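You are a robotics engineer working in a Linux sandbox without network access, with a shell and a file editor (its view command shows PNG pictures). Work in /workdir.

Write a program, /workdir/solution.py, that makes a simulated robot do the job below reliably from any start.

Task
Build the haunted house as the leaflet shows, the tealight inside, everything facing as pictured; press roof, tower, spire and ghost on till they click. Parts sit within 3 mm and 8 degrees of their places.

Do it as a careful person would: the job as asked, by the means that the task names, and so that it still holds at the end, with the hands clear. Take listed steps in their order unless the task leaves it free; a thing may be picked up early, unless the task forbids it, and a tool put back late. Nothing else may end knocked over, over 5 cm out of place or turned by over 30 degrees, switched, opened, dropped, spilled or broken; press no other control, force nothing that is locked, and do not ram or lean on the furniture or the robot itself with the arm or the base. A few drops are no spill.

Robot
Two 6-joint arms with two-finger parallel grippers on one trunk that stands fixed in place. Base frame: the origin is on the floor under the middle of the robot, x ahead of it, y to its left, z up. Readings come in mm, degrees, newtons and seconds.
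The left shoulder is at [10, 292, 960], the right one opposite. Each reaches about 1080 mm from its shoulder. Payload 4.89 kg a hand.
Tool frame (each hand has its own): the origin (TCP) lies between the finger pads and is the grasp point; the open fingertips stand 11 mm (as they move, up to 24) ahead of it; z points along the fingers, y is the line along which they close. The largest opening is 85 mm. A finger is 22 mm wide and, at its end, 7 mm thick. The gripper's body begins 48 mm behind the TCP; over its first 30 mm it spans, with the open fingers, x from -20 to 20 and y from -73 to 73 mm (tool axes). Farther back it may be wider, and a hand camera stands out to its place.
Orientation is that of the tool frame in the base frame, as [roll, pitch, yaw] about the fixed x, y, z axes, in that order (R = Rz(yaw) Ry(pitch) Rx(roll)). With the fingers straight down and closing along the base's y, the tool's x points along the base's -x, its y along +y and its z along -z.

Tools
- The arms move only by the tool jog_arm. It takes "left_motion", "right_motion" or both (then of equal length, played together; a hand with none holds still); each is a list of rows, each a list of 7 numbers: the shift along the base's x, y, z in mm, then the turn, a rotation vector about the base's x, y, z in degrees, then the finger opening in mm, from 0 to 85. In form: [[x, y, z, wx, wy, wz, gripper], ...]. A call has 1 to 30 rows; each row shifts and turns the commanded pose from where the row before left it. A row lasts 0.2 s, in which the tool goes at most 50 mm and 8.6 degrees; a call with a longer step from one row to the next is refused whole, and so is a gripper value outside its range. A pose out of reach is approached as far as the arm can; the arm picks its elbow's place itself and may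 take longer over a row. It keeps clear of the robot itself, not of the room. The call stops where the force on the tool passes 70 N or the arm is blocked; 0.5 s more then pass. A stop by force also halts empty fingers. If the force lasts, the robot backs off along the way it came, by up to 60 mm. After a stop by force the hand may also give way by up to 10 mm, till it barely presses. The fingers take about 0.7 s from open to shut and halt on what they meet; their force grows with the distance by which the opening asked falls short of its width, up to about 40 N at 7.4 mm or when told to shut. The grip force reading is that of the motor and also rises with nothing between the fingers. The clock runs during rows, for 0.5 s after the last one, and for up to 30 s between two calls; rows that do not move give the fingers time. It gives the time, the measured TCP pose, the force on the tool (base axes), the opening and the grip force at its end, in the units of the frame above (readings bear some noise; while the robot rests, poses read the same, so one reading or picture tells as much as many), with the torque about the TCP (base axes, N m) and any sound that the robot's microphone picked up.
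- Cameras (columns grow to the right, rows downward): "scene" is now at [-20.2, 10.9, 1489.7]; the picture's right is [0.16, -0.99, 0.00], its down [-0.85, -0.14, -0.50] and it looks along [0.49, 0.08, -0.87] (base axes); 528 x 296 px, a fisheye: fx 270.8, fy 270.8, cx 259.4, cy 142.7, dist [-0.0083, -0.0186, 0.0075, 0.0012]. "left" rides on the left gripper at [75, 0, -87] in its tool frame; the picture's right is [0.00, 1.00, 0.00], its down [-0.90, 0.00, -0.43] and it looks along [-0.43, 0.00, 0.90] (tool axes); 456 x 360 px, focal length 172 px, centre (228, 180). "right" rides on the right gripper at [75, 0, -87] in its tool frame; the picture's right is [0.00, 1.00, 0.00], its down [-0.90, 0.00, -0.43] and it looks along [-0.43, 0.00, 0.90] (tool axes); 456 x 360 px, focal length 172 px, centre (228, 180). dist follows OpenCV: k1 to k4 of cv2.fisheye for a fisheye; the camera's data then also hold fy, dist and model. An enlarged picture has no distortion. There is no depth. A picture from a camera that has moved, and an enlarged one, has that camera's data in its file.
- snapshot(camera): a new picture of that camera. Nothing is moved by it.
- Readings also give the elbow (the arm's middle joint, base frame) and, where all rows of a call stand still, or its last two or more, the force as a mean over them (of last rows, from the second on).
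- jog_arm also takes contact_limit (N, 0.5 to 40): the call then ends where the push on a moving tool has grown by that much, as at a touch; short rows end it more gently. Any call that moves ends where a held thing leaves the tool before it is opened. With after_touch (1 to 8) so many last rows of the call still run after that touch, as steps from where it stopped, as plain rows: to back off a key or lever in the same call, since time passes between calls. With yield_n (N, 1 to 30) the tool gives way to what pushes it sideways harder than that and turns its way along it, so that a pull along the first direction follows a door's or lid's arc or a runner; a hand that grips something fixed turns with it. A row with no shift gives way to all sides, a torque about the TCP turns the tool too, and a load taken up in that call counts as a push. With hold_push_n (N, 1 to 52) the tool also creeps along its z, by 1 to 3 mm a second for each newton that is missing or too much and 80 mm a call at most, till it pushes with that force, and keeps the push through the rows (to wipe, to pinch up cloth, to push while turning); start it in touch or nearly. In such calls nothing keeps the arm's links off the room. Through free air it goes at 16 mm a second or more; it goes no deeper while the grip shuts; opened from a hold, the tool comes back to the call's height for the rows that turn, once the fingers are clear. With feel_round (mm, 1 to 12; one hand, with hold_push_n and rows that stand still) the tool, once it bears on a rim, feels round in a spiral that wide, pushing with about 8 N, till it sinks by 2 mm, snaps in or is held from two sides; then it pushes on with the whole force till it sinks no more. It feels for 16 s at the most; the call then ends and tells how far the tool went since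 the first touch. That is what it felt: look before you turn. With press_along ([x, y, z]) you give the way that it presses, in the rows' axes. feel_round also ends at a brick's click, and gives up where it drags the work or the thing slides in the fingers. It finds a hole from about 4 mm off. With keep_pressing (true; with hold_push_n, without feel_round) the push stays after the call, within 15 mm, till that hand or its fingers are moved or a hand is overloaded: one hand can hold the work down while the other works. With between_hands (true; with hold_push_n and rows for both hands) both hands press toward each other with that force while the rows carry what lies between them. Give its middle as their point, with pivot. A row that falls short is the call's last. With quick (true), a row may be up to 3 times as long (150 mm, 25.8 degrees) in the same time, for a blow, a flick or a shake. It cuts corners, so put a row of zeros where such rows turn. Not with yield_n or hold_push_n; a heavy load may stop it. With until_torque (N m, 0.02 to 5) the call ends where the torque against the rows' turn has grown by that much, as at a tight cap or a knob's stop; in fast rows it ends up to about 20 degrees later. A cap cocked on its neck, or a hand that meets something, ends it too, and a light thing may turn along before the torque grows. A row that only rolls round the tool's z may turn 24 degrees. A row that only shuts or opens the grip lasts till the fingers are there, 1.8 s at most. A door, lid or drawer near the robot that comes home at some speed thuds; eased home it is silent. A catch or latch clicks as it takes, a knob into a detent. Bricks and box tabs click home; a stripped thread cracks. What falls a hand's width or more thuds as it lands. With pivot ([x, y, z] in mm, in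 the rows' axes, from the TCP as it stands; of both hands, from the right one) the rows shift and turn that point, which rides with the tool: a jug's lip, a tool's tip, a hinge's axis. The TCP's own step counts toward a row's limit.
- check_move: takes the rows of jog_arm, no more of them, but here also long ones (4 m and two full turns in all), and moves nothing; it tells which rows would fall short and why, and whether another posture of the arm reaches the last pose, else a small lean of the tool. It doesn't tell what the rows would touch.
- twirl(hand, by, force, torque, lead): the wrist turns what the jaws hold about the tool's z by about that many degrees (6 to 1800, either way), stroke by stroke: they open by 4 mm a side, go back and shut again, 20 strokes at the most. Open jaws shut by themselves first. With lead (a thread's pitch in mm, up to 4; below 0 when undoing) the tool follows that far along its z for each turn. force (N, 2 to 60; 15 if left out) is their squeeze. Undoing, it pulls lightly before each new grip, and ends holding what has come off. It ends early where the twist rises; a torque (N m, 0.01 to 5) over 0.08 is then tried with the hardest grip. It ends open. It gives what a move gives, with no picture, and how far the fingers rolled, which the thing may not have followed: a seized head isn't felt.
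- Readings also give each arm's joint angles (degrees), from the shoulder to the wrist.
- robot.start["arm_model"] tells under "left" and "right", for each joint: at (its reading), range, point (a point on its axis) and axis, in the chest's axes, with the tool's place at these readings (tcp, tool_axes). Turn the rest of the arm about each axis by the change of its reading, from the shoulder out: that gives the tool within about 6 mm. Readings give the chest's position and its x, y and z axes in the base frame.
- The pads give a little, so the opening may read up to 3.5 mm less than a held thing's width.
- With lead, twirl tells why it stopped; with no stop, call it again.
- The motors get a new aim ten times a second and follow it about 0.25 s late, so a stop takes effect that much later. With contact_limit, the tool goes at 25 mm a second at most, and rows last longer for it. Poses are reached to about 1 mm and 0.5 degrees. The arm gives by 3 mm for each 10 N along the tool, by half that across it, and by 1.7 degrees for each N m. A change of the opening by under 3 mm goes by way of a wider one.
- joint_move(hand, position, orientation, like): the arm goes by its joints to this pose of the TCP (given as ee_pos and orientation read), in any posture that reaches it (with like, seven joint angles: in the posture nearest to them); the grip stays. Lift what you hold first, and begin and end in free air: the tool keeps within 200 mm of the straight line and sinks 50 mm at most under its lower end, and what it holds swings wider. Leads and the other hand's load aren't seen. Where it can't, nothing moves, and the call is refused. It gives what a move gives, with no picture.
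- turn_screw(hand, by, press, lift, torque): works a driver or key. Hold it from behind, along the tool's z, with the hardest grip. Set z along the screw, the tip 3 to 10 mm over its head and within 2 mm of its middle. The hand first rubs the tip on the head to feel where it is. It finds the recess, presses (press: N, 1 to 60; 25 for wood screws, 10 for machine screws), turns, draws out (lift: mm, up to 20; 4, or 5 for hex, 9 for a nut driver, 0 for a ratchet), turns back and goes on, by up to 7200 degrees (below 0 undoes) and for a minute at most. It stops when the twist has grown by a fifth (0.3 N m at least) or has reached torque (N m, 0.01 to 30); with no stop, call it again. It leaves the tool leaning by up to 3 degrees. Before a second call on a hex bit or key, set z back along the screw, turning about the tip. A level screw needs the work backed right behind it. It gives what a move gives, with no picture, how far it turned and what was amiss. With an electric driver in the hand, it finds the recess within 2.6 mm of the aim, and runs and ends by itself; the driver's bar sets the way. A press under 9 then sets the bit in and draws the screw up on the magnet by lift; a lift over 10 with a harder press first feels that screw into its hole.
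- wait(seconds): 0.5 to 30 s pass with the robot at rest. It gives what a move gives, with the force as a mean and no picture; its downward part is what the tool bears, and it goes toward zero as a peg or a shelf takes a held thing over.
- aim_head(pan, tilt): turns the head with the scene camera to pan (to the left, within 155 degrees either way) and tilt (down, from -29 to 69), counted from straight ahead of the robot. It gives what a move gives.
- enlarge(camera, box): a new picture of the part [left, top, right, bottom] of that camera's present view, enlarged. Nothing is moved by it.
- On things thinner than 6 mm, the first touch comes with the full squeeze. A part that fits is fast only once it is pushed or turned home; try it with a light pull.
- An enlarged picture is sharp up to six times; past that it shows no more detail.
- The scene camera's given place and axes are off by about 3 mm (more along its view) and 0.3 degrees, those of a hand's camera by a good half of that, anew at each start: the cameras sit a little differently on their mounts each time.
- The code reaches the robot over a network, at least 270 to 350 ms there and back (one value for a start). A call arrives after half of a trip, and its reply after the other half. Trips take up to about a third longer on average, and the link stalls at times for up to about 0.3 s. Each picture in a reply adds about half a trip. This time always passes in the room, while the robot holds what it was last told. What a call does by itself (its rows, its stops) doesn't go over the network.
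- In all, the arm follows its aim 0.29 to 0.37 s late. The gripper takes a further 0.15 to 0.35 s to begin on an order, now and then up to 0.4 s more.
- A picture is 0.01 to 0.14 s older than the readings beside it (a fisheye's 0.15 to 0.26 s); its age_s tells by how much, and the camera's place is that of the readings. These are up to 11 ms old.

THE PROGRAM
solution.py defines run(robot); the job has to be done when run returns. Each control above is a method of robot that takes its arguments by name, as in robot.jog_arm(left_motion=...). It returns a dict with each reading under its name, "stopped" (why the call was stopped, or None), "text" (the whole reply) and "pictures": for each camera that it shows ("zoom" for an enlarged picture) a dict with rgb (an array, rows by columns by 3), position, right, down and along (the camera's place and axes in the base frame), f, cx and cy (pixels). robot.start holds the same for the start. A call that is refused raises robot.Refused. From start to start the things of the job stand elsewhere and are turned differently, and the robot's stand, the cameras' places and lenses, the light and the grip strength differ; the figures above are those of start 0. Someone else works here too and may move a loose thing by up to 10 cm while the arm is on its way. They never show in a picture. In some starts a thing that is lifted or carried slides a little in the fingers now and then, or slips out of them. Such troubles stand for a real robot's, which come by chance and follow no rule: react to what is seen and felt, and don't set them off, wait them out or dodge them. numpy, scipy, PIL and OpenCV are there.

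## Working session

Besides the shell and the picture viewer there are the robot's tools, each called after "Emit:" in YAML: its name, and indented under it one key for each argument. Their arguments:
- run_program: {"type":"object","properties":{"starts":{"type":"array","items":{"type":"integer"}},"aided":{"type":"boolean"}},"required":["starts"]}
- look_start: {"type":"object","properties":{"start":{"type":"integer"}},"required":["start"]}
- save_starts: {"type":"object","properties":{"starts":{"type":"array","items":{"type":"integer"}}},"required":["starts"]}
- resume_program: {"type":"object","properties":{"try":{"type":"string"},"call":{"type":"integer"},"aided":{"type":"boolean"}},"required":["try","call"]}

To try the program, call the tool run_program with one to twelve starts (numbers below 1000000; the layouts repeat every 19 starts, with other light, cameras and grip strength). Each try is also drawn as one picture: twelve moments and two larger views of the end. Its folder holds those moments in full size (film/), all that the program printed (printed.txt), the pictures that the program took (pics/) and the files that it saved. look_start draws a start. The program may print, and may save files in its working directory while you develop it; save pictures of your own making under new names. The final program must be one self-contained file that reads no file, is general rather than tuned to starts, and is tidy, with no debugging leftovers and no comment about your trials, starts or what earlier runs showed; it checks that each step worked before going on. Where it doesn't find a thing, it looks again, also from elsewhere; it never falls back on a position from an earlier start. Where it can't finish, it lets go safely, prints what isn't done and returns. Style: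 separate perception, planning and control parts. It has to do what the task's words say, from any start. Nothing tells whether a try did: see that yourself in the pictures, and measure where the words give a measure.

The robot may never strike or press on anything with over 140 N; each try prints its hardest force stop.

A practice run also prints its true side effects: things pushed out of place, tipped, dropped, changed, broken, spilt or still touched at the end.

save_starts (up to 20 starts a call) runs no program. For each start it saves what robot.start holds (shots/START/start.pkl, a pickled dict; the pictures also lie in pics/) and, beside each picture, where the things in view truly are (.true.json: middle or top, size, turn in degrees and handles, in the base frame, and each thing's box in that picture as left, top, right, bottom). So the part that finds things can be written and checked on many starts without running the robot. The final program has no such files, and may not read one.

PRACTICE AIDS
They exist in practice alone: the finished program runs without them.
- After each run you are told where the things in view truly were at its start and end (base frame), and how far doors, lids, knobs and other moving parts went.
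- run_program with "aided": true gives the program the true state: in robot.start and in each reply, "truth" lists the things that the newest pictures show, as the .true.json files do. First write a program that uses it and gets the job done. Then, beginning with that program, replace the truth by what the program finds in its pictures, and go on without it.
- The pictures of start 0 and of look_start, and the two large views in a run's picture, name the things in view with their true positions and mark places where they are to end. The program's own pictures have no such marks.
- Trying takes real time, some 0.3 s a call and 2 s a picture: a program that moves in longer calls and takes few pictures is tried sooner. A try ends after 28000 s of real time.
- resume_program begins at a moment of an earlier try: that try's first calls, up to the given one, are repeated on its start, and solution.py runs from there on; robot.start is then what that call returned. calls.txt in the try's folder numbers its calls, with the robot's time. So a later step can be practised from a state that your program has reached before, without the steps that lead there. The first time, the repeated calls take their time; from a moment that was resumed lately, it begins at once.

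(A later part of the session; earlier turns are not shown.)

```bash
cd /workdir && wc -l src/*.py dev/*.py && cat src/a_geometry.py
```

```text
   407 src/a_geometry.py
   156 src/b_fit.py
   349 src/c_colour.py
   255 src/d_plan.py
   514 src/e_control.py
    17 dev/cases.py
    37 dev/col.py
    14 dev/col2.py
    89 dev/debug.py
    31 dev/head.py
    13 dev/lab.py
    12 dev/lg.py
    10 dev/m1.py
    35 dev/m2.py
    51 dev/m3.py
    17 dev/m4.py
    10 dev/m5.py
   237 dev/mech.py
    14 dev/mont.py
    12 dev/r1.py
    33 dev/t1.py
    16 dev/t2.py
     6 dev/t3.py
    33 dev/t4.py
    27 dev/t5.py
    18 dev/t6.py
    13 dev/t7.py
    18 dev/t8.py
    38 dev/util.py
   132 dev/vis.py
  2614 total
"""Builds the haunted house of the leaflet with the right arm.

Lengths are in mm, angles in degrees, poses are 4 x 4 matrices. The file has four parts:
geometry (what the kit and the hand look like), perception, planning and control.
"""
import itertools
from collections import namedtuple
from functools import lru_cache

import cv2
import numpy as np
from numpy.linalg import inv, norm
from scipy.spatial import ConvexHull
from scipy.spatial.transform import Rotation

# ======================================================================================
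# Geometry
# ======================================================================================


def frame(x=0.0, y=0.0, z=0.0, yaw=0.0):
    c, s = np.cos(np.radians(yaw)), np.sin(np.radians(yaw))
    return np.array([[c, -s, 0, x], [s, c, 0, y], [0, 0, 1, z], [0, 0, 0, 1.0]])


def twist(vector):
    """The pose of a shift and a rotation vector."""
    pose = np.eye(4)
    pose[:3, :3] = Rotation.from_rotvec(vector[3:], degrees=True).as_matrix()
    pose[:3, 3] = vector[:3]
    return pose


def untwist(pose):
    return np.r_[pose[:3, 3], Rotation.from_matrix(pose[:3, :3]).as_rotvec(degrees=True)]


def turn(x=0.0, y=0.0, z=0.0):
    return twist([0, 0, 0, x, y, z])


def raised(pose, by):
    return frame(z=by) @ pose


def apply(pose, points):
    return np.asarray(points, float) @ pose[:3, :3].T + pose[:3, 3]


def unit(v):
    return v / np.maximum(norm(v, axis=-1, keepdims=True), 1e-9)


def wrap(angle, period=360.0):
    return (angle + period / 2) % period - period / 2


def yaw_of(pose):
    return np.degrees(np.arctan2(pose[1, 0], pose[0, 0]))


def tilt_of(pose):
    return np.degrees(np.arccos(np.clip(pose[2, 2], -1, 1)))


def rectangle(half_x, half_y, z, x=0.0, y=0.0):
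    return np.array([(x + a * half_x, y + b * half_y, z) for a, b in ((-1, -1), (1, -1), (1, 1), (-1, 1))])


def ring(radius, z, count=16, x=0.0, y=0.0):
    a = np.linspace(0, 2 * np.pi, count, endpoint=False)
    return np.c_[x + radius * np.cos(a), y + radius * np.sin(a), np.full(count, z)]


def corners(xs, ys, zs):
    return np.array(list(itertools.product(xs, ys, zs)), float)


Solid = namedtuple("Solid", "points planes colour patches")


class Shape:
    """A body made of coloured convex solids, with points along the edges that pictures show."""

    def __init__(self, step=1.5):
        self.step = step
        self.solids = []
        self.points = np.zeros((0, 3))
        self.tangents = np.zeros((0, 3))
        self.surfaces = []

    def solid(self, points, colour=None, patches=()):
        hull = ConvexHull(points)
        planes = np.unique(hull.equations.round(5), axis=0)
        self.solids.append(Solid(hull.points[hull.vertices], planes, colour, list(patches)))
        return self

    def patch(self, outline, pose, colour):
        """A marking on the last solid: its outline lies in the x-z plane of the pose and shows towards its -y."""
        points = apply(pose, np.insert(np.array(outline, float), 1, 0, axis=1))
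        self.solids[-1].patches.append((points, -pose[:3, 1], colour))

    def curve(self, points, tangents):
        self.points = np.r_[self.points, points]
        self.tangents = np.r_[self.tangents, unit(tangents)]

    def line(self, a, b, least=2):
        a, b = np.array(a, float), np.array(b, float)
        length = norm(b - a)
        end = min(0.35, 1.2 / length)
        t = np.linspace(end, 1 - end, max(least, round(length / self.step)))[:, None]
        self.curve(a + t * (b - a), np.tile(b - a, (len(t), 1)))

    def loop(self, points, least=2):
        for a, b in zip(points, np.roll(points, -1, 0)):
            self.line(a, b, least)

    def circle(self, radius, z):
        points = ring(radius, z, round(2 * np.pi * radius / self.step))
        self.curve(points, np.cross([0, 0, 1], points))

    def block(self, foot, top, colour):
        self.solid(np.r_[foot, top], colour)
        self.loop(foot, 14)
        self.loop(top, 14)
        for a, b in zip(foot, top):
            self.line(a, b)

    def surface(self, rings):
        """A smooth surface through closed rings of points; its outline depends on where it is seen from."""
        normals = unit(np.cross(np.roll(rings, -1, 1) - np.roll(rings, 1, 1), np.gradient(rings, axis=0)))
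        self.surfaces.append(np.dstack([rings, normals]))

    def lathe(self, profile, colour):
        """A convex body of revolution about z."""
        self.solid(np.concatenate([ring(r, z) for r, z in profile]), colour)
        radii, heights = np.array(profile, float).T
        way = np.r_[0, np.cumsum(np.hypot(np.diff(radii), np.diff(heights)))]
        count = max(16, round(2 * np.pi * radii.max() / self.step))
        self.surface(np.array([ring(np.interp(at, way, radii), np.interp(at, way, heights), count)
                               for at in np.linspace(0, way[-1], round(way[-1] / self.step) + 2)]))

    def vertices(self):
        return np.concatenate([solid.points for solid in self.solids])

    def skin(self, step):
        """Points all over the surface, about a step apart."""
        points = [self.vertices()]
        for solid in self.solids:
            for a, b, c in solid.points[ConvexHull(solid.points).simplices]:
                count = int(np.ceil(max(norm(b - a), norm(c - a), norm(c - b)) / step))
                i, j = np.triu_indices(count + 1)
                points.append(a + np.outer(i, b - a) / count + np.outer(j - i, c - a) / count)
        points = np.concatenate(points)
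        spread = np.unique((points / (0.8 * step)).round(), axis=0, return_index=True)[1]
        return np.r_[self.vertices(), points[spread]]

    def coloured(self, eye):
        """The corner points and colours of what shows to the eye, the low and the far first."""
        solids = self.solids if len(self.solids) < 5 else sorted(
            self.solids, key=lambda solid: (round(solid.points[:, 2].min()), -norm(solid.points.mean(0) - eye)))
        for solid in solids:
            yield solid.points, solid.colour
            yield from ((points, colour) for points, normal, colour in solid.patches if (eye - points[0]) @ normal > 0)

    def outline(self, eye):
        """Edge points and their directions for an eye given in the shape's frame."""
        points, tangents = [self.points], [self.tangents]
        for surface in self.surfaces:
            facing = np.dstack([surface, ((surface[..., :3] - eye) * surface[..., 3:]).sum(-1)])
            for a, b in ((facing, np.roll(facing, 1, 1)), (facing[1:], facing[:-1])):
                turning = a[..., 6] * b[..., 6] < 0
                a, b = a[turning], b[turning]
                rim = a + (b - a) * a[:, 6:] / (a[:, 6:] - b[:, 6:])
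                points.append(rim[:, :3])
                tangents.append(unit(np.cross(rim[:, 3:6], rim[:, :3] - eye)))
        return np.concatenate(points), np.concatenate(tangents)

    def hides(self, eye, points, margin):
        """Which points lie behind the shape, grown by margin, as seen from the eye."""
        hidden = np.zeros(len(points), bool)
        for _, planes, _, _ in self.solids:
            rate = (points - eye) @ planes[:, :3].T
            rate[np.abs(rate) < 1e-9] = 1e-9
            t = (margin - planes[:, :3] @ eye - planes[:, 3]) / rate
            hidden |= np.where(rate < 0, t, 0).max(1) < np.minimum(np.where(rate > 0, t, 1).min(1), 1)
        return hidden

    def distance(self, points):
        """A lower bound of each point's distance from the shape, negative inside."""
        return np.min([(planes[:, :3] @ points.T + planes[:, 3:]).max(0) for _, planes, _, _ in self.solids], axis=0)


def oval(radius, half_height, z, first=15, last=170, count=10):
    return [(radius * np.sin(a), z - half_height * np.cos(a)) for a in np.radians(np.linspace(first, last, count))]


def arch(half_width, foot, top, x=0.0):
    a = np.linspace(0, np.pi, 7)
    return np.r_[[(x - half_width, foot), (x + half_width, foot)],
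                 np.c_[x + half_width * np.cos(a), top - half_width * (1 - np.sin(a))]]


HOUSE = frame(-24, 10)          # the house's middle on the base; its front is towards -y
GHOST_PEG = frame(52, -30)
PLATE_TOP, POST_TOP, WALL_LINE = 10.0, 80.0, 33.0


def base_shape():
    shape = Shape(2.0)
    rims = [rectangle(78, 62, z) for z in (1.8, 8.6)]
    shape.solid(np.concatenate(rims + [rectangle(76.5, 60.5, z) for z in (0, PLATE_TOP)]), "grey")
    for rim in rims:
        shape.loop(rim)
    for y in (-26.0 - 9.5 * k for k in (1, 2, 3)):
        step = rectangle(10.85, 3.35, PLATE_TOP + 0.1, HOUSE[0, 3], y)
        shape.loop(step)
        shape.patch(step[:, :2], frame(z=PLATE_TOP) @ turn(x=-90), "white")
    section = np.array([(25.25, 25.25), (30.2, 25.25), (30.2, 28.5), (35.8, 28.5), (35.8, 25.25), (40.75, 25.25),
                        (40.75, 40.75), (25.25, 40.75), (25.25, 35.8), (28.5, 35.8), (28.5, 30.2), (25.25, 30.2)])
    for signs in itertools.product((-1, 1), repeat=2):
        post = section * signs + HOUSE[:2, 3]
        shape.solid(corners(post[[0, 6], 0], post[[0, 6], 1], (PLATE_TOP, POST_TOP)), "black")
        shape.loop(np.c_[post, np.full(len(post), POST_TOP)])
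        for i in (0, 5, 6, 7):
            shape.line([*post[i], PLATE_TOP], [*post[i], POST_TOP])
        for i in (5, 6):
            shape.line([*post[i], PLATE_TOP], [*post[i + 1], PLATE_TOP])
    shape.solid(np.r_[rectangle(4, 4, PLATE_TOP, *GHOST_PEG[:2, 3]), rectangle(4, 4, 17, *GHOST_PEG[:2, 3])], "grey")
    return shape


def tealight_shape():
    shape = Shape()
    shape.lathe([(18.9, 0), (18.9, 17.8)], "white")
    shape.circle(18.8, 17.8)
    shape.circle(18.8, 0.2)
    shape.step = 0.8
    shape.lathe(oval(3.95, 7.9, 26.1), "orange")
    return shape


def wall_shape(colour, markings):
    shape = Shape()
    shape.block(rectangle(28, 2.5, 0), rectangle(28, 2.5, 70), colour)
    for side, (outline, paint) in itertools.product((0, 180), markings):
        shape.patch(outline, frame(yaw=side) @ frame(y=-2.5), paint)
    return shape


def roof_shape():
    shape = Shape(2.0)
    shape.solid(np.r_[rectangle(44, 44, 0), rectangle(44, 44, 6)], "black")
    shape.solid(np.r_[rectangle(46, 46, 6), rectangle(46, 46, 8.7), rectangle(22, 22, 35)], "black")
    shape.loop(rectangle(45.9, 45.9, 8.7))
    shape.block(rectangle(21.9, 21.9, 35), rectangle(21.9, 21.9, 49), "black")
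    shape.solid(np.r_[rectangle(6, 6, 49), rectangle(6, 6, 56)], "black")
    return shape


def tower_shape():
    shape = Shape()
    shape.block(rectangle(16.95, 16.95, 0), rectangle(16.95, 16.95, 38), "purple")
    for side in range(0, 360, 90):
        shape.patch(arch(7.5, 9, 31), frame(yaw=side) @ frame(y=-17), "yellow")
    shape.lathe([(5, 38), (5, 44)], "purple")
    return shape


def spire_shape():
    shape = Shape()
    shape.lathe([(23.95, 0), (23.95, 10), (13, 24)], "black")
    shape.lathe([(13, 24), (6.3, 40.7)], "black")
    shape.lathe([(6.3, 40.7), (2.5, 55.2)], "black")
    shape.circle(23.95, 0)
    shape.circle(23.95, 10)
    shape.step = 0.7
    shape.lathe(oval(3.1, 3.1, 61, first=30), "orange")
    return shape


def ghost_shape():
    shape, head = Shape(), oval(10.5, 10.3, 30.5, 90, 176, 17)
    folds = np.sin(7 * np.linspace(0, 2 * np.pi, 84, endpoint=False))
    skirt = [(10.5 + 3.3 * low + 1.2 * low ** 2 * folds, 30.5 * (1 - low)) for low in np.arange(1, 0.02, -1 / 30)]
    hem = [(skirt[0][0] + out, z) for out, z in ((-0.2, 0), (-0.1, 0), (0, 0), (0, 0.1))]
    shape.surface(np.array([ring(radius, z, len(folds)) for radius, z in hem + skirt[1:] + head]))
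    shape.solid(np.concatenate([ring(radius, z) for radius, z in [(12.6, 0)] + head[::3]]), "white")
    for side, radius, z in ((-23, 10.8, 31), (23, 10.8, 31), (0, 11.5, 22.5)):
        shape.patch(ring(1, 0, 8)[:, :2] * (2.0, 2.8), frame(yaw=side) @ frame(y=-radius, z=z), "black")
    return shape


def box_shape(xs, ys, zs, colour=None):
    return Shape().solid(corners(xs, ys, zs), colour)


Pinch = namedtuple("Pinch", "centre axis width depth")      # depth: how far the fingertips pass the centre
Kind = namedtuple("Kind", "shape colour spin pinches entry clicks")     # spin: the turn that leaves it alike


def pinches_round(z, width, depth, step):
    return [Pinch((0, 0, z), (np.cos(a), np.sin(a), 0), width, depth) for a in np.radians(np.arange(0, 180, step))]


WINDOWS = [(arch(6.5, foot, foot + 23, x), "yellow") for x in (-12, 12) for foot in (4.5, 33.5)]
DOOR = [(arch(12, 0, 38), "black"), (ring(7, 0, 8, y=52)[:, :2], "yellow")]
WALL_PINCHES = ([Pinch((x, 0, z), (0, 1, 0), 5, 10) for x, z in ((0, 60), (-18, 50), (18, 50), (0, 10))]
                + [Pinch((0, 0, z), (1, 0, 0), 56, 6) for z in (40, 60, 15)] + [Pinch((0, 0, 35), (0, 0, 1), 70, 6)])
KINDS = {
    "base": Kind(base_shape(), "grey", 360, [], 0, False),
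    "roof": Kind(roof_shape(), "black", 90, pinches_round(42.5, 44, 6, 90), 6, True),
    "window wall": Kind(wall_shape("purple", WINDOWS), "purple", 180, WALL_PINCHES, 70, False),
    "door wall": Kind(wall_shape("orange", DOOR), "orange", 180, WALL_PINCHES, 70, False),
    "spire": Kind(spire_shape(), "black", 15, pinches_round(5.5, 47.5, 4, 15), 7, True),
    "tower": Kind(tower_shape(), "purple", 90, pinches_round(24, 34, 12, 90), 8, True),
    "tealight": Kind(tealight_shape(), "white", 15, pinches_round(12, 37.5, 6, 15), 3, False),
    "ghost": Kind(ghost_shape(), "white", 360, pinches_round(18, 25, 8, 10), 7, True),
}
RACK = box_shape((-37, 37), (-15, 151), (-3, 17), "wood")       # about the foot of its first wall
RACK_WALLS = [(name, frame(y=45 * i)) for i, name in enumerate(["door wall"] + 3 * ["window wall"])]


def wall_seat(side):
    return HOUSE @ frame(yaw=side) @ frame(0, -WALL_LINE, PLATE_TOP)


LEAFLET = [("tealight", HOUSE @ frame(z=PLATE_TOP)),            # its steps, with each part's seat on the base
           ("window wall", wall_seat(90)), ("window wall", wall_seat(180)), ("window wall", wall_seat(270)),
           ("door wall", wall_seat(0)), ("roof", HOUSE @ frame(z=74)), ("tower", HOUSE @ frame(z=123)),
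           ("spire", HOUSE @ frame(z=161)), ("ghost", GHOST_PEG @ frame(z=PLATE_TOP))]


class Thing:
    def __init__(self, name, pose, shape=None):
        self.name, self.pose, self.kind = name, pose, KINDS.get(name)
        self.shape = shape or self.kind.shape
        points = self.shape.vertices()
        self.centre = (points.min(0) + points.max(0)) / 2
        self.radius = norm(points - self.centre, axis=1).max()

    @property
    def middle(self):
        return apply(self.pose, self.centre)

    @property
    def vertices(self):
        return apply(self.pose, self.shape.vertices())

    def at(self, pose):
        return Thing(self.name, pose, self.shape)


def merged(name, things, pose):
    """One thing made of the solids and markings of several."""
    shape = Shape()
    for thing in things:
        local = inv(pose) @ thing.pose
        for solid in thing.shape.solids:
            patches = [(apply(local, points), local[:3, :3] @ normal, colour) for points, normal, colour in solid.patches]
            shape.solid(apply(local, solid.points), solid.colour, patches)
    return Thing(name, pose, shape)


def room_around(points, things, radii=0.0, most=40.0):
    """The least distance from balls at the points to the things, if it is under most."""
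    radii, squares = np.broadcast_to(radii, len(points)), np.einsum("ij,ij->i", points, points)
    for thing in things:
        middle = thing.middle
        near = squares - points @ (2 * middle) + middle @ middle < (thing.radius + max(most, 0) + radii.max()) ** 2
        if near.any():
            most = min(most, (thing.shape.distance(apply(inv(thing.pose), points[near])) - radii[near]).min())
    return most


DOWN = turn(y=180)              # the tool with its fingers down and its camera towards the robot
CAMERA_MOUNT = np.array([[0, -0.90278, -0.43011, 75], [1, 0, 0, 0], [0, -0.43011, 0.90278, -87], [0, 0, 0, 1]])
OPEN = 85.0


def fingertip(opening):
    """How far the fingertips stand ahead of the TCP; they move on an arc."""
    return np.sqrt(57.15 ** 2 - (opening / 2 - 6.5) ** 2) - 32.7


def finger_shape(opening):
    """Both fingers with their links and the palm, in the tool frame."""
    shape, tip, half = Shape(), fingertip(opening), opening / 2
    for side in (1, -1):
        flip = [1, side, 1]
        shape.solid(corners((-11, 11), (half, half + 7), (tip, tip - 37)) * flip)
        shape.solid(corners((-8, 8), (half, half + 14), (tip - 6, tip - 37)) * flip)
        shape.solid(np.r_[corners((-19, 19), (half + 1, half + 14), (tip - 37,)),
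                          corners((-14, 14), (half + 32,), (tip - 39, tip - 50)),
                          corners((-20, 20), (5, 45 + half / 2), (-70,))] * flip)
    return shape.solid(corners((-20, 20), (-38, 38), (-48, -102)))


@lru_cache(None)
def hand_points(opening):
    """Points all over the hand: fingers, body, plug, and the camera on its stalk."""
    shape = finger_shape(opening)
    shape.solid(np.r_[ring(38, -102), ring(38, -150)])
    shape.solid(corners((-30, -56), (-17, 17), (-83, -120)))
    shape.solid(apply(CAMERA_MOUNT, corners((-14, 14), (-14, 14), (0, -27))))
    shape.solid(np.r_[corners((36,), (-5, 5), (-115, -126)), corners((70,), (-5, 5), (-102, -112))])
    return shape.skin(6.0)
```

```bash
cd /workdir && cat src/b_fit.py
```

```text
# ======================================================================================
# Perception
# ======================================================================================


class View:
    """A picture with its camera, and what may stand in the way in it."""

    def __init__(self, picture, correction=np.eye(4), occluders=()):
        self.rgb = np.ascontiguousarray(picture["rgb"][..., :3])
        self.image = cv2.GaussianBlur(self.rgb.astype(np.float32), (0, 0), 0.9)
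        self.focal = picture["f"]
        self.centre = np.array([picture["cx"], picture["cy"]]) - 0.5
        self.given = np.eye(4)
        axes = np.array([picture["right"], picture["down"], picture["along"]], float).T
        self.given[:3, :3] = Rotation.from_matrix(axes).as_matrix()
        self.given[:3, 3] = picture["position"]
        self.pose = self.given @ correction
        self.occluders = list(occluders)

    @property
    def eye(self):
        return self.pose[:3, 3]

    def local(self, points):
        return (points - self.eye) @ self.pose[:3, :3]

    def pixels(self, points):
        local = self.local(points)
        return self.centre + self.focal * local[..., :2] / np.maximum(local[..., 2:], 1e-3)

    def shows(self, pixels, border=3):
        size = np.array(self.rgb.shape[1::-1])
        return np.all((pixels > border) & (pixels < size - 1 - border), axis=-1)

    def scale(self, point):
        """Pixels to a millimetre at that point."""
        return self.focal / max(self.local(point)[2], 30.0)

    def rays(self, pixels):
        return unit(np.insert((np.asarray(pixels) - self.centre) / self.focal, 2, 1, axis=-1) @ self.pose[:3, :3].T)

    def at_height(self, pixels, z):
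        rays = self.rays(pixels)
        return self.eye + rays * ((z - self.eye[2]) / np.minimum(rays[..., 2:], -1e-3))

    def unhidden(self, points):
        free = np.ones(len(points), bool)
        for other in self.occluders:
            back = inv(other.pose)
            margin = 0.8 if other.name == "fingers" else -0.3
            free &= ~other.shape.hides(apply(back, self.eye), apply(back, points), margin)
        return free

    def edge_points(self, shape, pose):
        """The shape's visible edge points, and the edges' normals in the picture."""
        eye = apply(inv(pose), self.eye)
        points, tangents = shape.outline(eye)
        keep = ~shape.hides(eye, points, -0.15)
        points, tangents = apply(pose, points[keep]), tangents[keep] @ pose[:3, :3].T
        keep = self.shows(self.pixels(points)) & self.unhidden(points)
        points, tangents = points[keep], tangents[keep]
        along = unit(self.pixels(points + 0.01 * tangents) - self.pixels(points))
        return points, np.c_[-along[:, 1], along[:, 0]]

    def nearest_edges(self, pixels, normals, reach):
        """For each pixel, how far along its normal the picture has an edge, and how clear it is."""
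        steps = np.arange(-int(1.5 * reach) - 3, int(1.5 * reach) + 4)
        along = np.c_[normals[:, 1], -normals[:, 0]]
        strip = 0
        for side in (-2, 0, 2):
            at = (pixels[:, None] + steps[:, None] * normals[:, None] + side * along[:, None]).astype(np.float32)
            strip = strip + cv2.remap(self.image, at[..., 0], at[..., 1], cv2.INTER_LINEAR,
                                      borderMode=cv2.BORDER_REPLICATE) / 3
        slope = norm(strip[:, 2:] - strip[:, :-2], axis=2)
        contrast = (slope / (strip[:, 1:-1].mean(2) + 25))[:, 1:-1]
        peaks = (slope[:, 1:-1] >= slope[:, 2:]) & (slope[:, 1:-1] > slope[:, :-2])
        clarity = peaks * contrast ** 2 / (contrast ** 2 + 0.12 ** 2)
        steps = steps[2:-2]
        rows, best = np.arange(len(pixels)), np.argmax(clarity * np.exp(-0.5 * (steps / reach) ** 2), axis=1)
        a, b, c = (slope[rows, best + k] for k in range(3))
        fraction = np.clip(0.5 * (a - c) / np.minimum(a - 2 * b + c, -1e-6), -0.5, 0.5)
        return steps[best] + fraction, clarity[rows, best]

    def edge_scores(self, points, normals, blur):
        """How clear an edge across the normals the picture has at points (poses x points x 3)."""
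        image = cv2.GaussianBlur(self.image, (0, 0), blur)
        gain = (blur + 0.5) / (image.mean(2, keepdims=True) + 25)
        gx, gy = (cv2.Sobel(image, cv2.CV_32F, *axis, ksize=1) * gain for axis in ((1, 0), (0, 1)))
        tensor = np.dstack([(gx * gx).sum(2), (gx * gy).sum(2), (gy * gy).sum(2)]).astype(np.float32)
        at = self.pixels(points).astype(np.float32)
        xx, xy, yy = np.moveaxis(cv2.remap(tensor, at[..., 0], at[..., 1], cv2.INTER_LINEAR), 2, 0)
        across = xx * normals[:, 0] ** 2 + 2 * xy * normals[:, 0] * normals[:, 1] + yy * normals[:, 1] ** 2
        contrast = np.sqrt(np.maximum(2 * across - xx - yy, 0))
        return (contrast / (contrast + 0.25)).mean(1)


def sweep(view, shape, pose, pivot, ranges, step):
    """The pose that best meets the picture's edges on a grid of twists about the pivot frame."""
    points, normals = view.edge_points(shape, pose)
    if len(points) < 10:
        return pose
    thin = slice(None, None, max(1, len(points) // 120))
    points, normals = apply(inv(pivot), points[thin]), normals[thin]
    turn_step = np.degrees(step / np.percentile(norm(points, axis=1), 80))
    counts = np.ceil(np.array(ranges) / np.repeat([step, turn_step], 3)).astype(int)
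    grid = np.array(list(itertools.product(*(np.linspace(-r, r, 2 * n + 1) for r, n in zip(ranges, counts)))))
    turns = Rotation.from_rotvec(grid[:, 3:], degrees=True).as_matrix()
    moved = apply(pivot, points @ turns.transpose(0, 2, 1) + grid[:, None, :3])
    scores = view.edge_scores(moved, normals, max(1.0, 0.5 * step * view.scale(pivot[:3, 3])))
    nearness = 1 - 0.03 * ((grid / np.maximum(ranges, 1e-6)) ** 2).sum(1)
    return pivot @ twist(grid[np.argmax(scores * nearness)]) @ inv(pivot) @ pose


def edge_equations(view, shape, pose, pivot, reach):
    """Edge misfits in pixels, their weights, and their derivatives by the part's and the camera's twist."""
    points, normals = view.edge_points(shape, pose)
    if len(points) == 0:
        return np.zeros(0), np.zeros(0), np.zeros((0, 12))
    misfit, weight = view.nearest_edges(view.pixels(points), normals, reach)
    local = view.local(points)
    push = view.focal / local[:, 2:] * np.c_[normals, -(normals * local[:, :2]).sum(1) / local[:, 2]]
    pivot_push = push @ view.pose[:3, :3].T @ pivot[:3, :3]
    return misfit, weight, np.c_[pivot_push, np.radians(np.cross(apply(inv(pivot), points), pivot_push)),
                                 -push, -np.radians(np.cross(local, push))]


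def fit(views, shape, pose, spread, pivot=None, camera_spread=(0,) * 6, reaches=(1.6, 1.0, 0.7, 0.5, 0.4)):
    """Fits a pose to the views' edges, and with camera_spread also corrects the views' camera.

    spread tells how far the pose may be off, as a twist about the pivot frame (its own by default).
    Returns the pose and the share of its visible edges that the pictures bear out.
    """
    pivot = pose if pivot is None else pivot
    stiffness = 1 / np.maximum(np.r_[spread, camera_spread], 1e-4) ** 2
    total, share = np.zeros(12), 0.0
    for reach in reaches:
        pixels = max(2.0, reach * np.mean([view.scale(pose[:3, 3]) for view in views]))
        misfit, clarity, slopes = map(np.concatenate, zip(*(edge_equations(view, shape, pose, pivot, pixels)
                                                            for view in views)))
        if len(misfit) < 10:
            return pose, 0.0
        change = np.zeros(12)
        for width in pixels * np.array([1, 0.7, 0.5, 0.5]):
            weight = 0.1 * clarity / (1 + ((misfit - slopes @ change) / width) ** 2) ** 2
            change = np.linalg.solve((slopes.T * weight) @ slopes + np.diag(stiffness),
                                     (slopes.T * weight) @ misfit - stiffness * total)
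        total += change
        move = pivot @ twist(change[:6]) @ inv(pivot)
        pose, pivot = move @ pose, move @ pivot
        for view in views if any(camera_spread) else ():
            view.pose = view.pose @ twist(change[6:])
        share = np.mean((np.abs(misfit - slopes @ change) < 0.7 * pixels) & (clarity > 0.25))
    return pose, share
```

```bash
cd /workdir && cat src/c_colour.py
```

```text
# Log red/green and log blue/green of each hue under white light, and the log brightness of the grounds.
HUES = {"mat": (0.05, -0.26), "wood": (0.26, -0.39), "blue": (-0.32, 0.15), "neutral": (0.13, -0.10),
        "purple": (0.38, 0.40), "orange": (0.62, -0.72), "yellow": (0.25, -0.85)}
GROUNDS = {"mat": 0.0, "wood": -0.1, "blue": -0.44}
COLOURS = [None, "grey", "black", "white", "purple", "orange", "yellow", "wood"]


def hues_of(image):
    """A mask for each hue, and each pixel's log brightness against the ground around it."""
    logs = np.log(image + 2)
    chroma = logs[..., [0, 2]] - logs[..., 1:2]
    table = np.array(list(HUES.values()), np.float32)
    nearest = norm(chroma[..., None, :] - table, axis=-1).argmin(-1)
    if np.mean(nearest == 0) > 0.05:
        chroma = chroma - np.clip(np.median(chroma[nearest == 0], axis=0) - table[0], -0.06, 0.06)
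        nearest = norm(chroma[..., None, :] - table, axis=-1).argmin(-1)
    hues = {name: nearest == i for i, name in enumerate(HUES)}
    light = logs[..., 1] - sum(offset * hues[name] for name, offset in GROUNDS.items())
    ground = (sum(hues[name] for name in GROUNDS) * (light > np.percentile(light, 90) - 1.0)).astype(np.float32)
    size = (image.shape[1] // 4 | 1,) * 2
    near = cv2.blur(ground, size)
    overall = (light * ground).sum() / ground.sum() if ground.any() else np.percentile(light, 80)
    return hues, logs[..., 1] - (cv2.blur((light * ground).astype(np.float32), size) + 0.02 * overall) / (near + 0.02)


class Bench:
    """The work table: the green mat on it, the room's wall beside it and the leaflet behind."""

    MAT = np.array([370.0, 460.0])
    TO_FRONT, TO_WALL, TO_LEFT = 212.0, 348.0, 400.0        # from the mat's middle
    CELL = 4.0

    def __init__(self, middle=(640.0, -280.0), height=740.0):
        self.height, self.clutter = height, []
        self.place(middle)

    def place(self, middle):
        self.middle = np.array(middle)
        self.leaflet = frame(self.middle[0] + self.MAT[0] / 2 + 15, self.middle[1], self.height)

    def fixtures(self):
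        """The wall and the leaflet, which leans back from its foot."""
        wall = box_shape((-1500, 1500), (-self.TO_WALL - 50, -self.TO_WALL), (-100, 1500))
        leaflet = Shape().solid(np.r_[corners((0, 300), (-350, 450), (0,)), corners((170, 300), (-350, 450), (270,))])
        return [Thing("wall", frame(*self.middle, self.height), wall), Thing("leaflet", self.leaflet, leaflet)]

    def on_mat(self, points):
        return np.all(np.abs(points[..., :2] - self.middle) < self.MAT / 2 - 3, axis=-1)

    def in_reach(self, points):
        """Which points lie in the part of the table where the kit's parts may be."""
        x, y = np.moveaxis(points[..., :2] - self.middle, -1, 0)
        before_leaflet = (points - self.leaflet[:3, 3]) @ self.leaflet[:3, 0] < np.where(y > 270, -70, 0)
        return (x > -self.TO_FRONT) & (y > -self.TO_WALL - 60) & (y < self.TO_LEFT) & before_leaflet

    def plan(self, views, known=()):
        """A grid of points on the table, and for each hue where the views show it there."""
        steps = np.arange(-560, 560, self.CELL)
        grid = np.stack(np.meshgrid(self.middle[0] + steps, self.middle[1] + steps, self.height, indexing="ij"), -1)
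        grid = grid[:, :, 0]
        maps, steepest = {name: np.zeros(grid.shape[:2], bool) for name in HUES}, np.zeros(grid.shape[:2])
        for view in views:
            pixels = view.pixels(grid)
            column, row = np.moveaxis(pixels.round().astype(int).clip(0, np.array(view.rgb.shape[1::-1]) - 1), -1, 0)
            free = cv2.dilate(cover(view, view.occluders + list(known)), np.ones((9, 9))) == 0
            steep = unit(view.eye - grid)[..., 2] * view.shows(pixels) * free[row, column]
            for name, mask in hues_of(view.image)[0].items():
                maps[name] = np.where(steep > steepest, mask[row, column], maps[name])
            steepest = np.maximum(steep, steepest)
        return grid, maps

    def find_mat(self, views):
        """Sets the bench where the views show the mat; tells whether they show enough of it."""
        grid, maps = self.plan(views)
        votes = maps["mat"].astype(np.float32) - maps["wood"] - maps["blue"]
        size = tuple((self.MAT[::-1] / self.CELL).astype(int) | 1)
        share = cv2.blur(votes, size, borderType=cv2.BORDER_CONSTANT)
        if share.max() < 0.25:
            return False
        self.place(grid.reshape(-1, 3)[share.argmax(), :2])
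        return True

    def find_leaflet(self, views):
        """Its foot is the line behind the mat where wood gives way to paper."""
        grid, maps = self.plan(views)
        votes = maps["neutral"].astype(float) - maps["wood"] - maps["mat"]
        near = np.abs(grid - self.leaflet[:3, 3]) < (150, 200, 1)
        points, votes = grid[near.all(-1)], votes[near.all(-1)]

        def contrast(foot):
            behind = (points - foot[:3, 3]) @ foot[:3, 0]
            return votes @ (np.sign(behind) * (np.abs(behind) < 16))

        feet = [self.leaflet @ frame(x, yaw=yaw) for x in range(-12, 120, 4) for yaw in range(-12, 13, 2)]
        foot = max(feet, key=contrast)
        if contrast(foot) > 150:
            self.leaflet = foot @ frame(-3)

    def find_clutter(self, views, known):
        """The other kit's things on the blue mat, each taken to be as high as it is long."""
        grid, maps = self.plan(views, known)
        blue = cv2.morphologyEx((maps["blue"] & self.in_reach(grid)).astype(np.uint8), cv2.MORPH_OPEN, np.ones((2, 2)))
        self.clutter = []
        if blue.any():
            x, y, width, height = cv2.boundingRect(blue)
            other = np.zeros_like(blue)
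            other[y + 2:y + height - 2, x + 2:x + width] = 1
            other &= np.any([mask for name, mask in maps.items() if name != "blue"], axis=0)
            count, labels = cv2.connectedComponents(cv2.morphologyEx(other, cv2.MORPH_OPEN, np.ones((3, 3))))
            for points in (grid[labels == i] for i in range(1, count)):
                top = min(78.0, np.ptp(points, axis=0).max())
                self.clutter.append(Thing("clutter", np.eye(4), Shape().solid(np.r_[points, points + [0, 0, top]])))


def paint(canvas, view, shape, pose, shrink=1.0, corner=(0, 0)):
    for points, colour in shape.coloured(apply(inv(pose), view.eye)):
        pixels = (view.pixels(apply(pose, points)) + 0.5) * shrink - 0.5 - corner
        hull = cv2.convexHull((8 * pixels.clip(-1e4, 1e4)).astype(np.int32))
        cv2.fillConvexPoly(canvas, hull, 1 + COLOURS.index(colour), cv2.LINE_8, 3)


def cover(view, things, shrink=1.0):
    """The things as the view would show them: for each pixel 1 + the number of its colour, else 0."""
    canvas = np.zeros(np.round(np.array(view.rgb.shape[:2]) * shrink).astype(int), np.uint8)
    for thing in sorted(things, key=lambda thing: (thing.name not in ("base", "rack"), -norm(thing.middle - view.eye))):
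        paint(canvas, view, thing.shape, thing.pose, shrink)
    return canvas


class Evidence:
    """How each pixel of a view speaks for (1) or against (-1) each colour, known things set aside."""

    def __init__(self, view, bench, known=(), detail=1.2):
        self.view = view
        self.shrink = min(1.0, detail / view.scale(view.at_height(np.array(view.rgb.shape[1::-1]) / 2, bench.height)))
        hidden = cv2.dilate(cover(view, view.occluders[-1:], self.shrink), np.ones((5, 5))) > 0
        expected = cover(view, known, self.shrink)
        hues, light = hues_of(cv2.resize(view.image, hidden.shape[::-1], interpolation=cv2.INTER_AREA))
        self.pixels = (np.indices(hidden.shape)[::-1].transpose(1, 2, 0) + 0.5) / self.shrink - 0.5
        ground = view.at_height(self.pixels, bench.height)
        hidden |= ~bench.in_reach(ground)
        neutral, dark = hues["neutral"], light < -0.95
        masks = [np.ones_like(hidden), neutral & (light > -0.8) & (light < -0.1),
                 neutral & (light < -0.6) | dark & ~hues["purple"] & ~hues["blue"] & ~hues["orange"],
                 neutral & (light > -0.55), hues["purple"], hues["orange"] | hues["wood"] & bench.on_mat(ground),
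                 hues["yellow"] | hues["orange"] | hues["wood"] & bench.on_mat(ground), hues["wood"]]
        explained = np.zeros_like(hidden)
        for number, mask in enumerate(masks, 1):
            explained |= mask & (cv2.dilate((expected == number).astype(np.uint8), np.ones((5, 5))) > 0)
        flat = expected == 1 + COLOURS.index("grey")
        against = np.where(explained & ~flat, -0.1, -1.0)
        weights = [np.where(mask & ~explained, 1.0, against) * ~hidden for mask in masks]
        self.weights = np.pad(np.array([0 * against] + weights, np.float32), ((0, 0), (1, 1), (1, 1)))

    def window(self, shape, pose, border=1):
        """The shape painted on a small canvas, and the rows and columns of the weights under it."""
        pixels = self.view.pixels(apply(pose, shape.vertices())).clip(-500, 1000) * self.shrink
        low, high = pixels.min(0).astype(int) - border - 1, pixels.max(0).astype(int) + border + 2
        canvas = np.zeros((high - low)[::-1], np.uint8)
        paint(canvas, self.view, shape, pose, self.shrink, low)
        columns, rows = (np.arange(a + 1, b + 1).clip(0, size - 1)
                         for a, b, size in zip(low, high, self.weights.shape[:0:-1]))
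        return canvas, rows[:, None], columns

    def score(self, shape, pose):
        return self.weights[self.window(shape, pose)].sum()

    def match(self, thing):
        """1 if the thing fills its outline and its colour ends there; 0 or less if it isn't there."""
        canvas, rows, columns = self.window(thing.shape, thing.pose, 8)
        inside = (canvas > 0).astype(np.uint8)
        rim = cv2.dilate(inside, np.ones((13, 13))) > cv2.dilate(inside, np.ones((3, 3)))
        beyond = self.weights[1 + COLOURS.index(thing.kind.colour), rows, columns][rim] > 0
        return (self.weights[canvas, rows, columns].sum() - beyond.sum()) / inside.sum()

    def spots(self, thing, height, count=3):
        """Points at that height where the view has a blot of the thing's colour and size, with its strength."""
        colour = np.maximum(self.weights[1 + COLOURS.index(thing.kind.colour), 1:-1, 1:-1], 0)
        middle = self.view.at_height(self.pixels[len(colour) // 2, colour.shape[1] // 2], height)
        radius = 0.6 * thing.radius * self.view.scale(middle) * self.shrink
        share, found = cv2.GaussianBlur(colour, (0, 0), 0.6 * radius) - cv2.GaussianBlur(colour, (0, 0), 2 * radius), []
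        while len(found) < count and share.max() > 0.03:
            row, column = np.unravel_index(share.argmax(), share.shape)
            found.append((share.max(), self.view.at_height(self.pixels[row, column], height)))
            cv2.circle(share, (int(column), int(row)), int(2 * radius), 0, -1)
        return found


def climb(evidences, thing, free, step):
    """Shifts and turns the thing in the free directions till its colours meet the pictures' best."""
    def score(pose):
        return sum(evidence.score(thing.shape, pose) for evidence in evidences)

    pose, best = thing.pose, score(thing.pose)
    while step > 0.4:
        before = best
        for axis, sign in itertools.product(free, (1, -1)):
            move = np.eye(6)[axis] * sign * (step if axis < 3 else np.degrees(1.3 * step / thing.radius))
            pivot = frame(*apply(pose, thing.centre))
            moved = pivot @ twist(move) @ inv(pivot) @ pose
            if (value := score(moved)) > best:
                pose, best = moved, value
        if best == before:
            step /= 2
    return best, thing.at(pose)


def best_of(evidences, guesses, free, step, tries):
    guesses = sorted(guesses, key=lambda thing: -sum(e.score(thing.shape, thing.pose) for e in evidences))
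    return max((climb(evidences, thing, free, step) for thing in guesses[:tries]), key=lambda found: found[0])[1]


def find_standing(evidences, thing, foot):
    """The thing, upright with its foot at that height, where it best meets a view; and how well."""
    found = [(-1.0, thing)]
    free = (0, 1, 5) if thing.kind.spin > 15 else (0, 1)
    yaws = np.arange(0, thing.kind.spin if thing.name != "ghost" else 1, 15)
    for evidence in evidences:
        spots = evidence.spots(thing, foot + 0.5 * thing.centre[2])
        for _, (x, y, _) in (spot for spot in spots if spot[0] > 0.4 * spots[0][0]):
            guesses = [thing.at(frame(x, y, foot, yaw) @ frame(*-thing.centre[:2])) for yaw in yaws]
            best = best_of([evidence], guesses, free, thing.radius / 6, 1 + len(yaws) // 5)
            found.append((evidence.match(best), best))
    return max(found, key=lambda pair: pair[0])


def find_lying(evidences, thing, foot):
    """The thing in any attitude, from close views that look at it from different sides."""
    spots = [(evidence.view.eye, spot[1]) for evidence in evidences for spot in evidence.spots(thing, foot, 1)]
    if len(spots) < 2:
        return -1.0, thing
    across = [np.eye(3) - np.outer(unit(spot - eye), unit(spot - eye)) for eye, spot in spots]
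    middle = np.linalg.solve(sum(across), sum(plane @ eye for plane, (eye, _) in zip(across, spots)))
    spins = np.arange(0, thing.kind.spin if thing.name != "ghost" else 1, 22.5)
    turns = [frame(yaw=yaw) @ turn(x=tilt) @ frame(yaw=spin) for tilt in np.arange(0, 181, 22.5) for spin in spins
             for yaw in np.linspace(0, 360, max(1, round(18 * np.sin(np.radians(tilt)))), endpoint=False)]
    guesses = [thing.at(frame(*middle) @ turned @ frame(*-thing.centre)) for turned in turns]
    best = best_of(evidences, guesses, range(6), thing.radius / 8, 12)
    rolls = (twist(np.r_[thing.centre, roll]) for roll in Rotation.create_group("O").as_rotvec(degrees=True))
    best = best_of(evidences, [best.at(best.pose @ roll @ frame(*-thing.centre)) for roll in rolls], range(6), 2, 6)
    return np.mean([evidence.match(best) for evidence in evidences]), best


def find_rack(evidences, height):
    """The rack and the walls that stand in it, or None."""
    parts = [Thing("rack", np.eye(4), RACK)] + [Thing(name, pose) for name, pose in RACK_WALLS]
    whole = merged("window wall", parts, np.eye(4))
    whole.kind = whole.kind._replace(spin=360)
    match, whole = find_standing(evidences, whole, height + 3)
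    return [part.at(whole.pose @ part.pose) for part in parts] if match > 0.2 else None


def measure_resting(view, thing, off=8.0):
    """The pose of a thing that may have shifted and turned on its support, and the share of edges seen."""
    pivot = frame(*thing.middle)
    turned = min(26.0, np.degrees(off / norm((thing.vertices - thing.middle)[:, :2], axis=1).max()))
    if thing.kind.spin <= 15 and tilt_of(thing.pose) < 5:
        turned = 0.0
    pose = sweep(view, thing.shape, thing.pose, pivot, (off, off, 0, 0, 0, turned), max(0.8, off / 8))
    return fit([view], thing.shape, pose, (3, 3, 0, 0, 0, min(3, turned)), pose @ inv(thing.pose) @ pivot)


def measure_held(view, thing, pads):
    """The pose of a thing that may have slid between the pads (given as a frame), and the share of edges seen.

    The simplest reading wins unless another is clearly better: no slide, then a fall, then any slide.
    """
    firm, fall = (0.3, 0.6, 0.3, 0.3, 0.4, 0.7), frame(z=-7) @ thing.pose
    fallen = sweep(view, thing.shape, fall, frame(*pads[:3, 3]), (0, 0, 9, 0, 0, 0), 0.5)
    slid = sweep(view, thing.shape, thing.pose, pads, (12, 0, 12, 0, 20, 0), 1.0)
    readings = [fit([view], thing.shape, pose, spread, pads) for pose, spread in
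                ((thing.pose, firm), (fallen, (0.4, 0.6, 1, 0.3, 0.7, 0.7)), (slid, (2, 0.6, 2, 0.3, 3, 0.7)))]
    return readings[np.argmax([share - doubt for (_, share), doubt in zip(readings, (0, 0.05, 0.17))])]


def measure_anywhere(views, thing, resting):
    """Refines a rough pose from several views; a resting thing stays upright at its height."""
    pose, reaches = thing.pose, (2.5, 2, 1.5, 1, 0.7, 0.6)
    if not resting:
        if thing.name == "ghost":
            pose = sweep(views[0], thing.shape, pose, pose, (2, 2, 0, 0, 0, 26), 1.0)
        pose, share = fit(views, thing.shape, pose, (3, 3, 3, 6, 6, 6), frame(*thing.middle), reaches=reaches)
        if tilt_of(pose) > 7:
            return pose, share
        slanted = pose, share
        pose = frame(*apply(pose, thing.centre), yaw_of(pose)) @ frame(*-thing.centre)
    pose = measure_resting(views[0], thing.at(pose), 3)[0]
    pose, share = fit(views, thing.shape, pose, (3, 3, 0 if resting else 2, 0, 0, 5), reaches=reaches)
    return slanted if not resting and slanted[1] > share + 0.1 else (pose, share)


def face_votes(evidence, ghost):
    """The ghost's hem looks alike in seven turns: for each, the dark area (mm2) where its face would be."""
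    black = 1 + COLOURS.index("black")
    votes = []
    for k in range(7):
        canvas, rows, columns = evidence.window(ghost.shape, ghost.pose @ frame(yaw=k * 360 / 7))
        votes.append(np.sum((canvas == black) & (evidence.weights[black, rows, columns] > 0)))
    return np.array(votes) / (evidence.view.scale(ghost.middle) * evidence.shrink) ** 2


class Scene:
    """What is known of the things on the table."""

    def __init__(self):
        self.bench = Bench()
        self.base = self.rack = None
        self.loose = []         # parts yet to be fitted whose places are known
        self.lost = []          # parts that have to be looked for
        self.seated = []        # names and seats of the fitted parts

    def house(self):
        return [self.base] + [Thing(name, self.base.pose @ seat) for name, seat in self.seated] if self.base else []

    def things(self, without=None):
        return [thing for thing in self.house() + [self.rack] + self.loose if thing and thing is not without]

    def obstacles(self, without=None):
        return self.things(without) + self.bench.clutter + self.bench.fixtures()

    def lose(self, thing):
        if thing in self.loose:
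            self.loose.remove(thing)
        if thing not in self.lost:
            self.lost.append(thing)

    def settle(self, thing, pose):
        """Notes where a part lies."""
        thing.pose = pose
        if thing in self.lost:
            self.lost.remove(thing)
        if thing not in self.loose:
            self.loose.append(thing)

    def has_room_for(self, thing):
        """Whether a part can be there without lying within the table or another thing."""
        points = np.r_[thing.vertices, thing.middle[None]]
        return points[:, 2].min() > self.bench.height - 3 and room_around(points, self.things(thing)) > -4.5

    def offset(self, thing, seat):
        """How far the part is beside that seat and above it, and how far tilted or turned from it."""
        off, spin = inv(self.base.pose @ seat) @ thing.pose, thing.kind.spin
        return norm(off[:2, 3]), off[2, 3], max(tilt_of(off), abs(wrap(yaw_of(off), spin)) * (spin > 15))

    def sits(self, thing, seat):
        beside, above, turned = self.offset(thing, seat)
        return np.hypot(beside, above) < 2.5 and turned < 6
```

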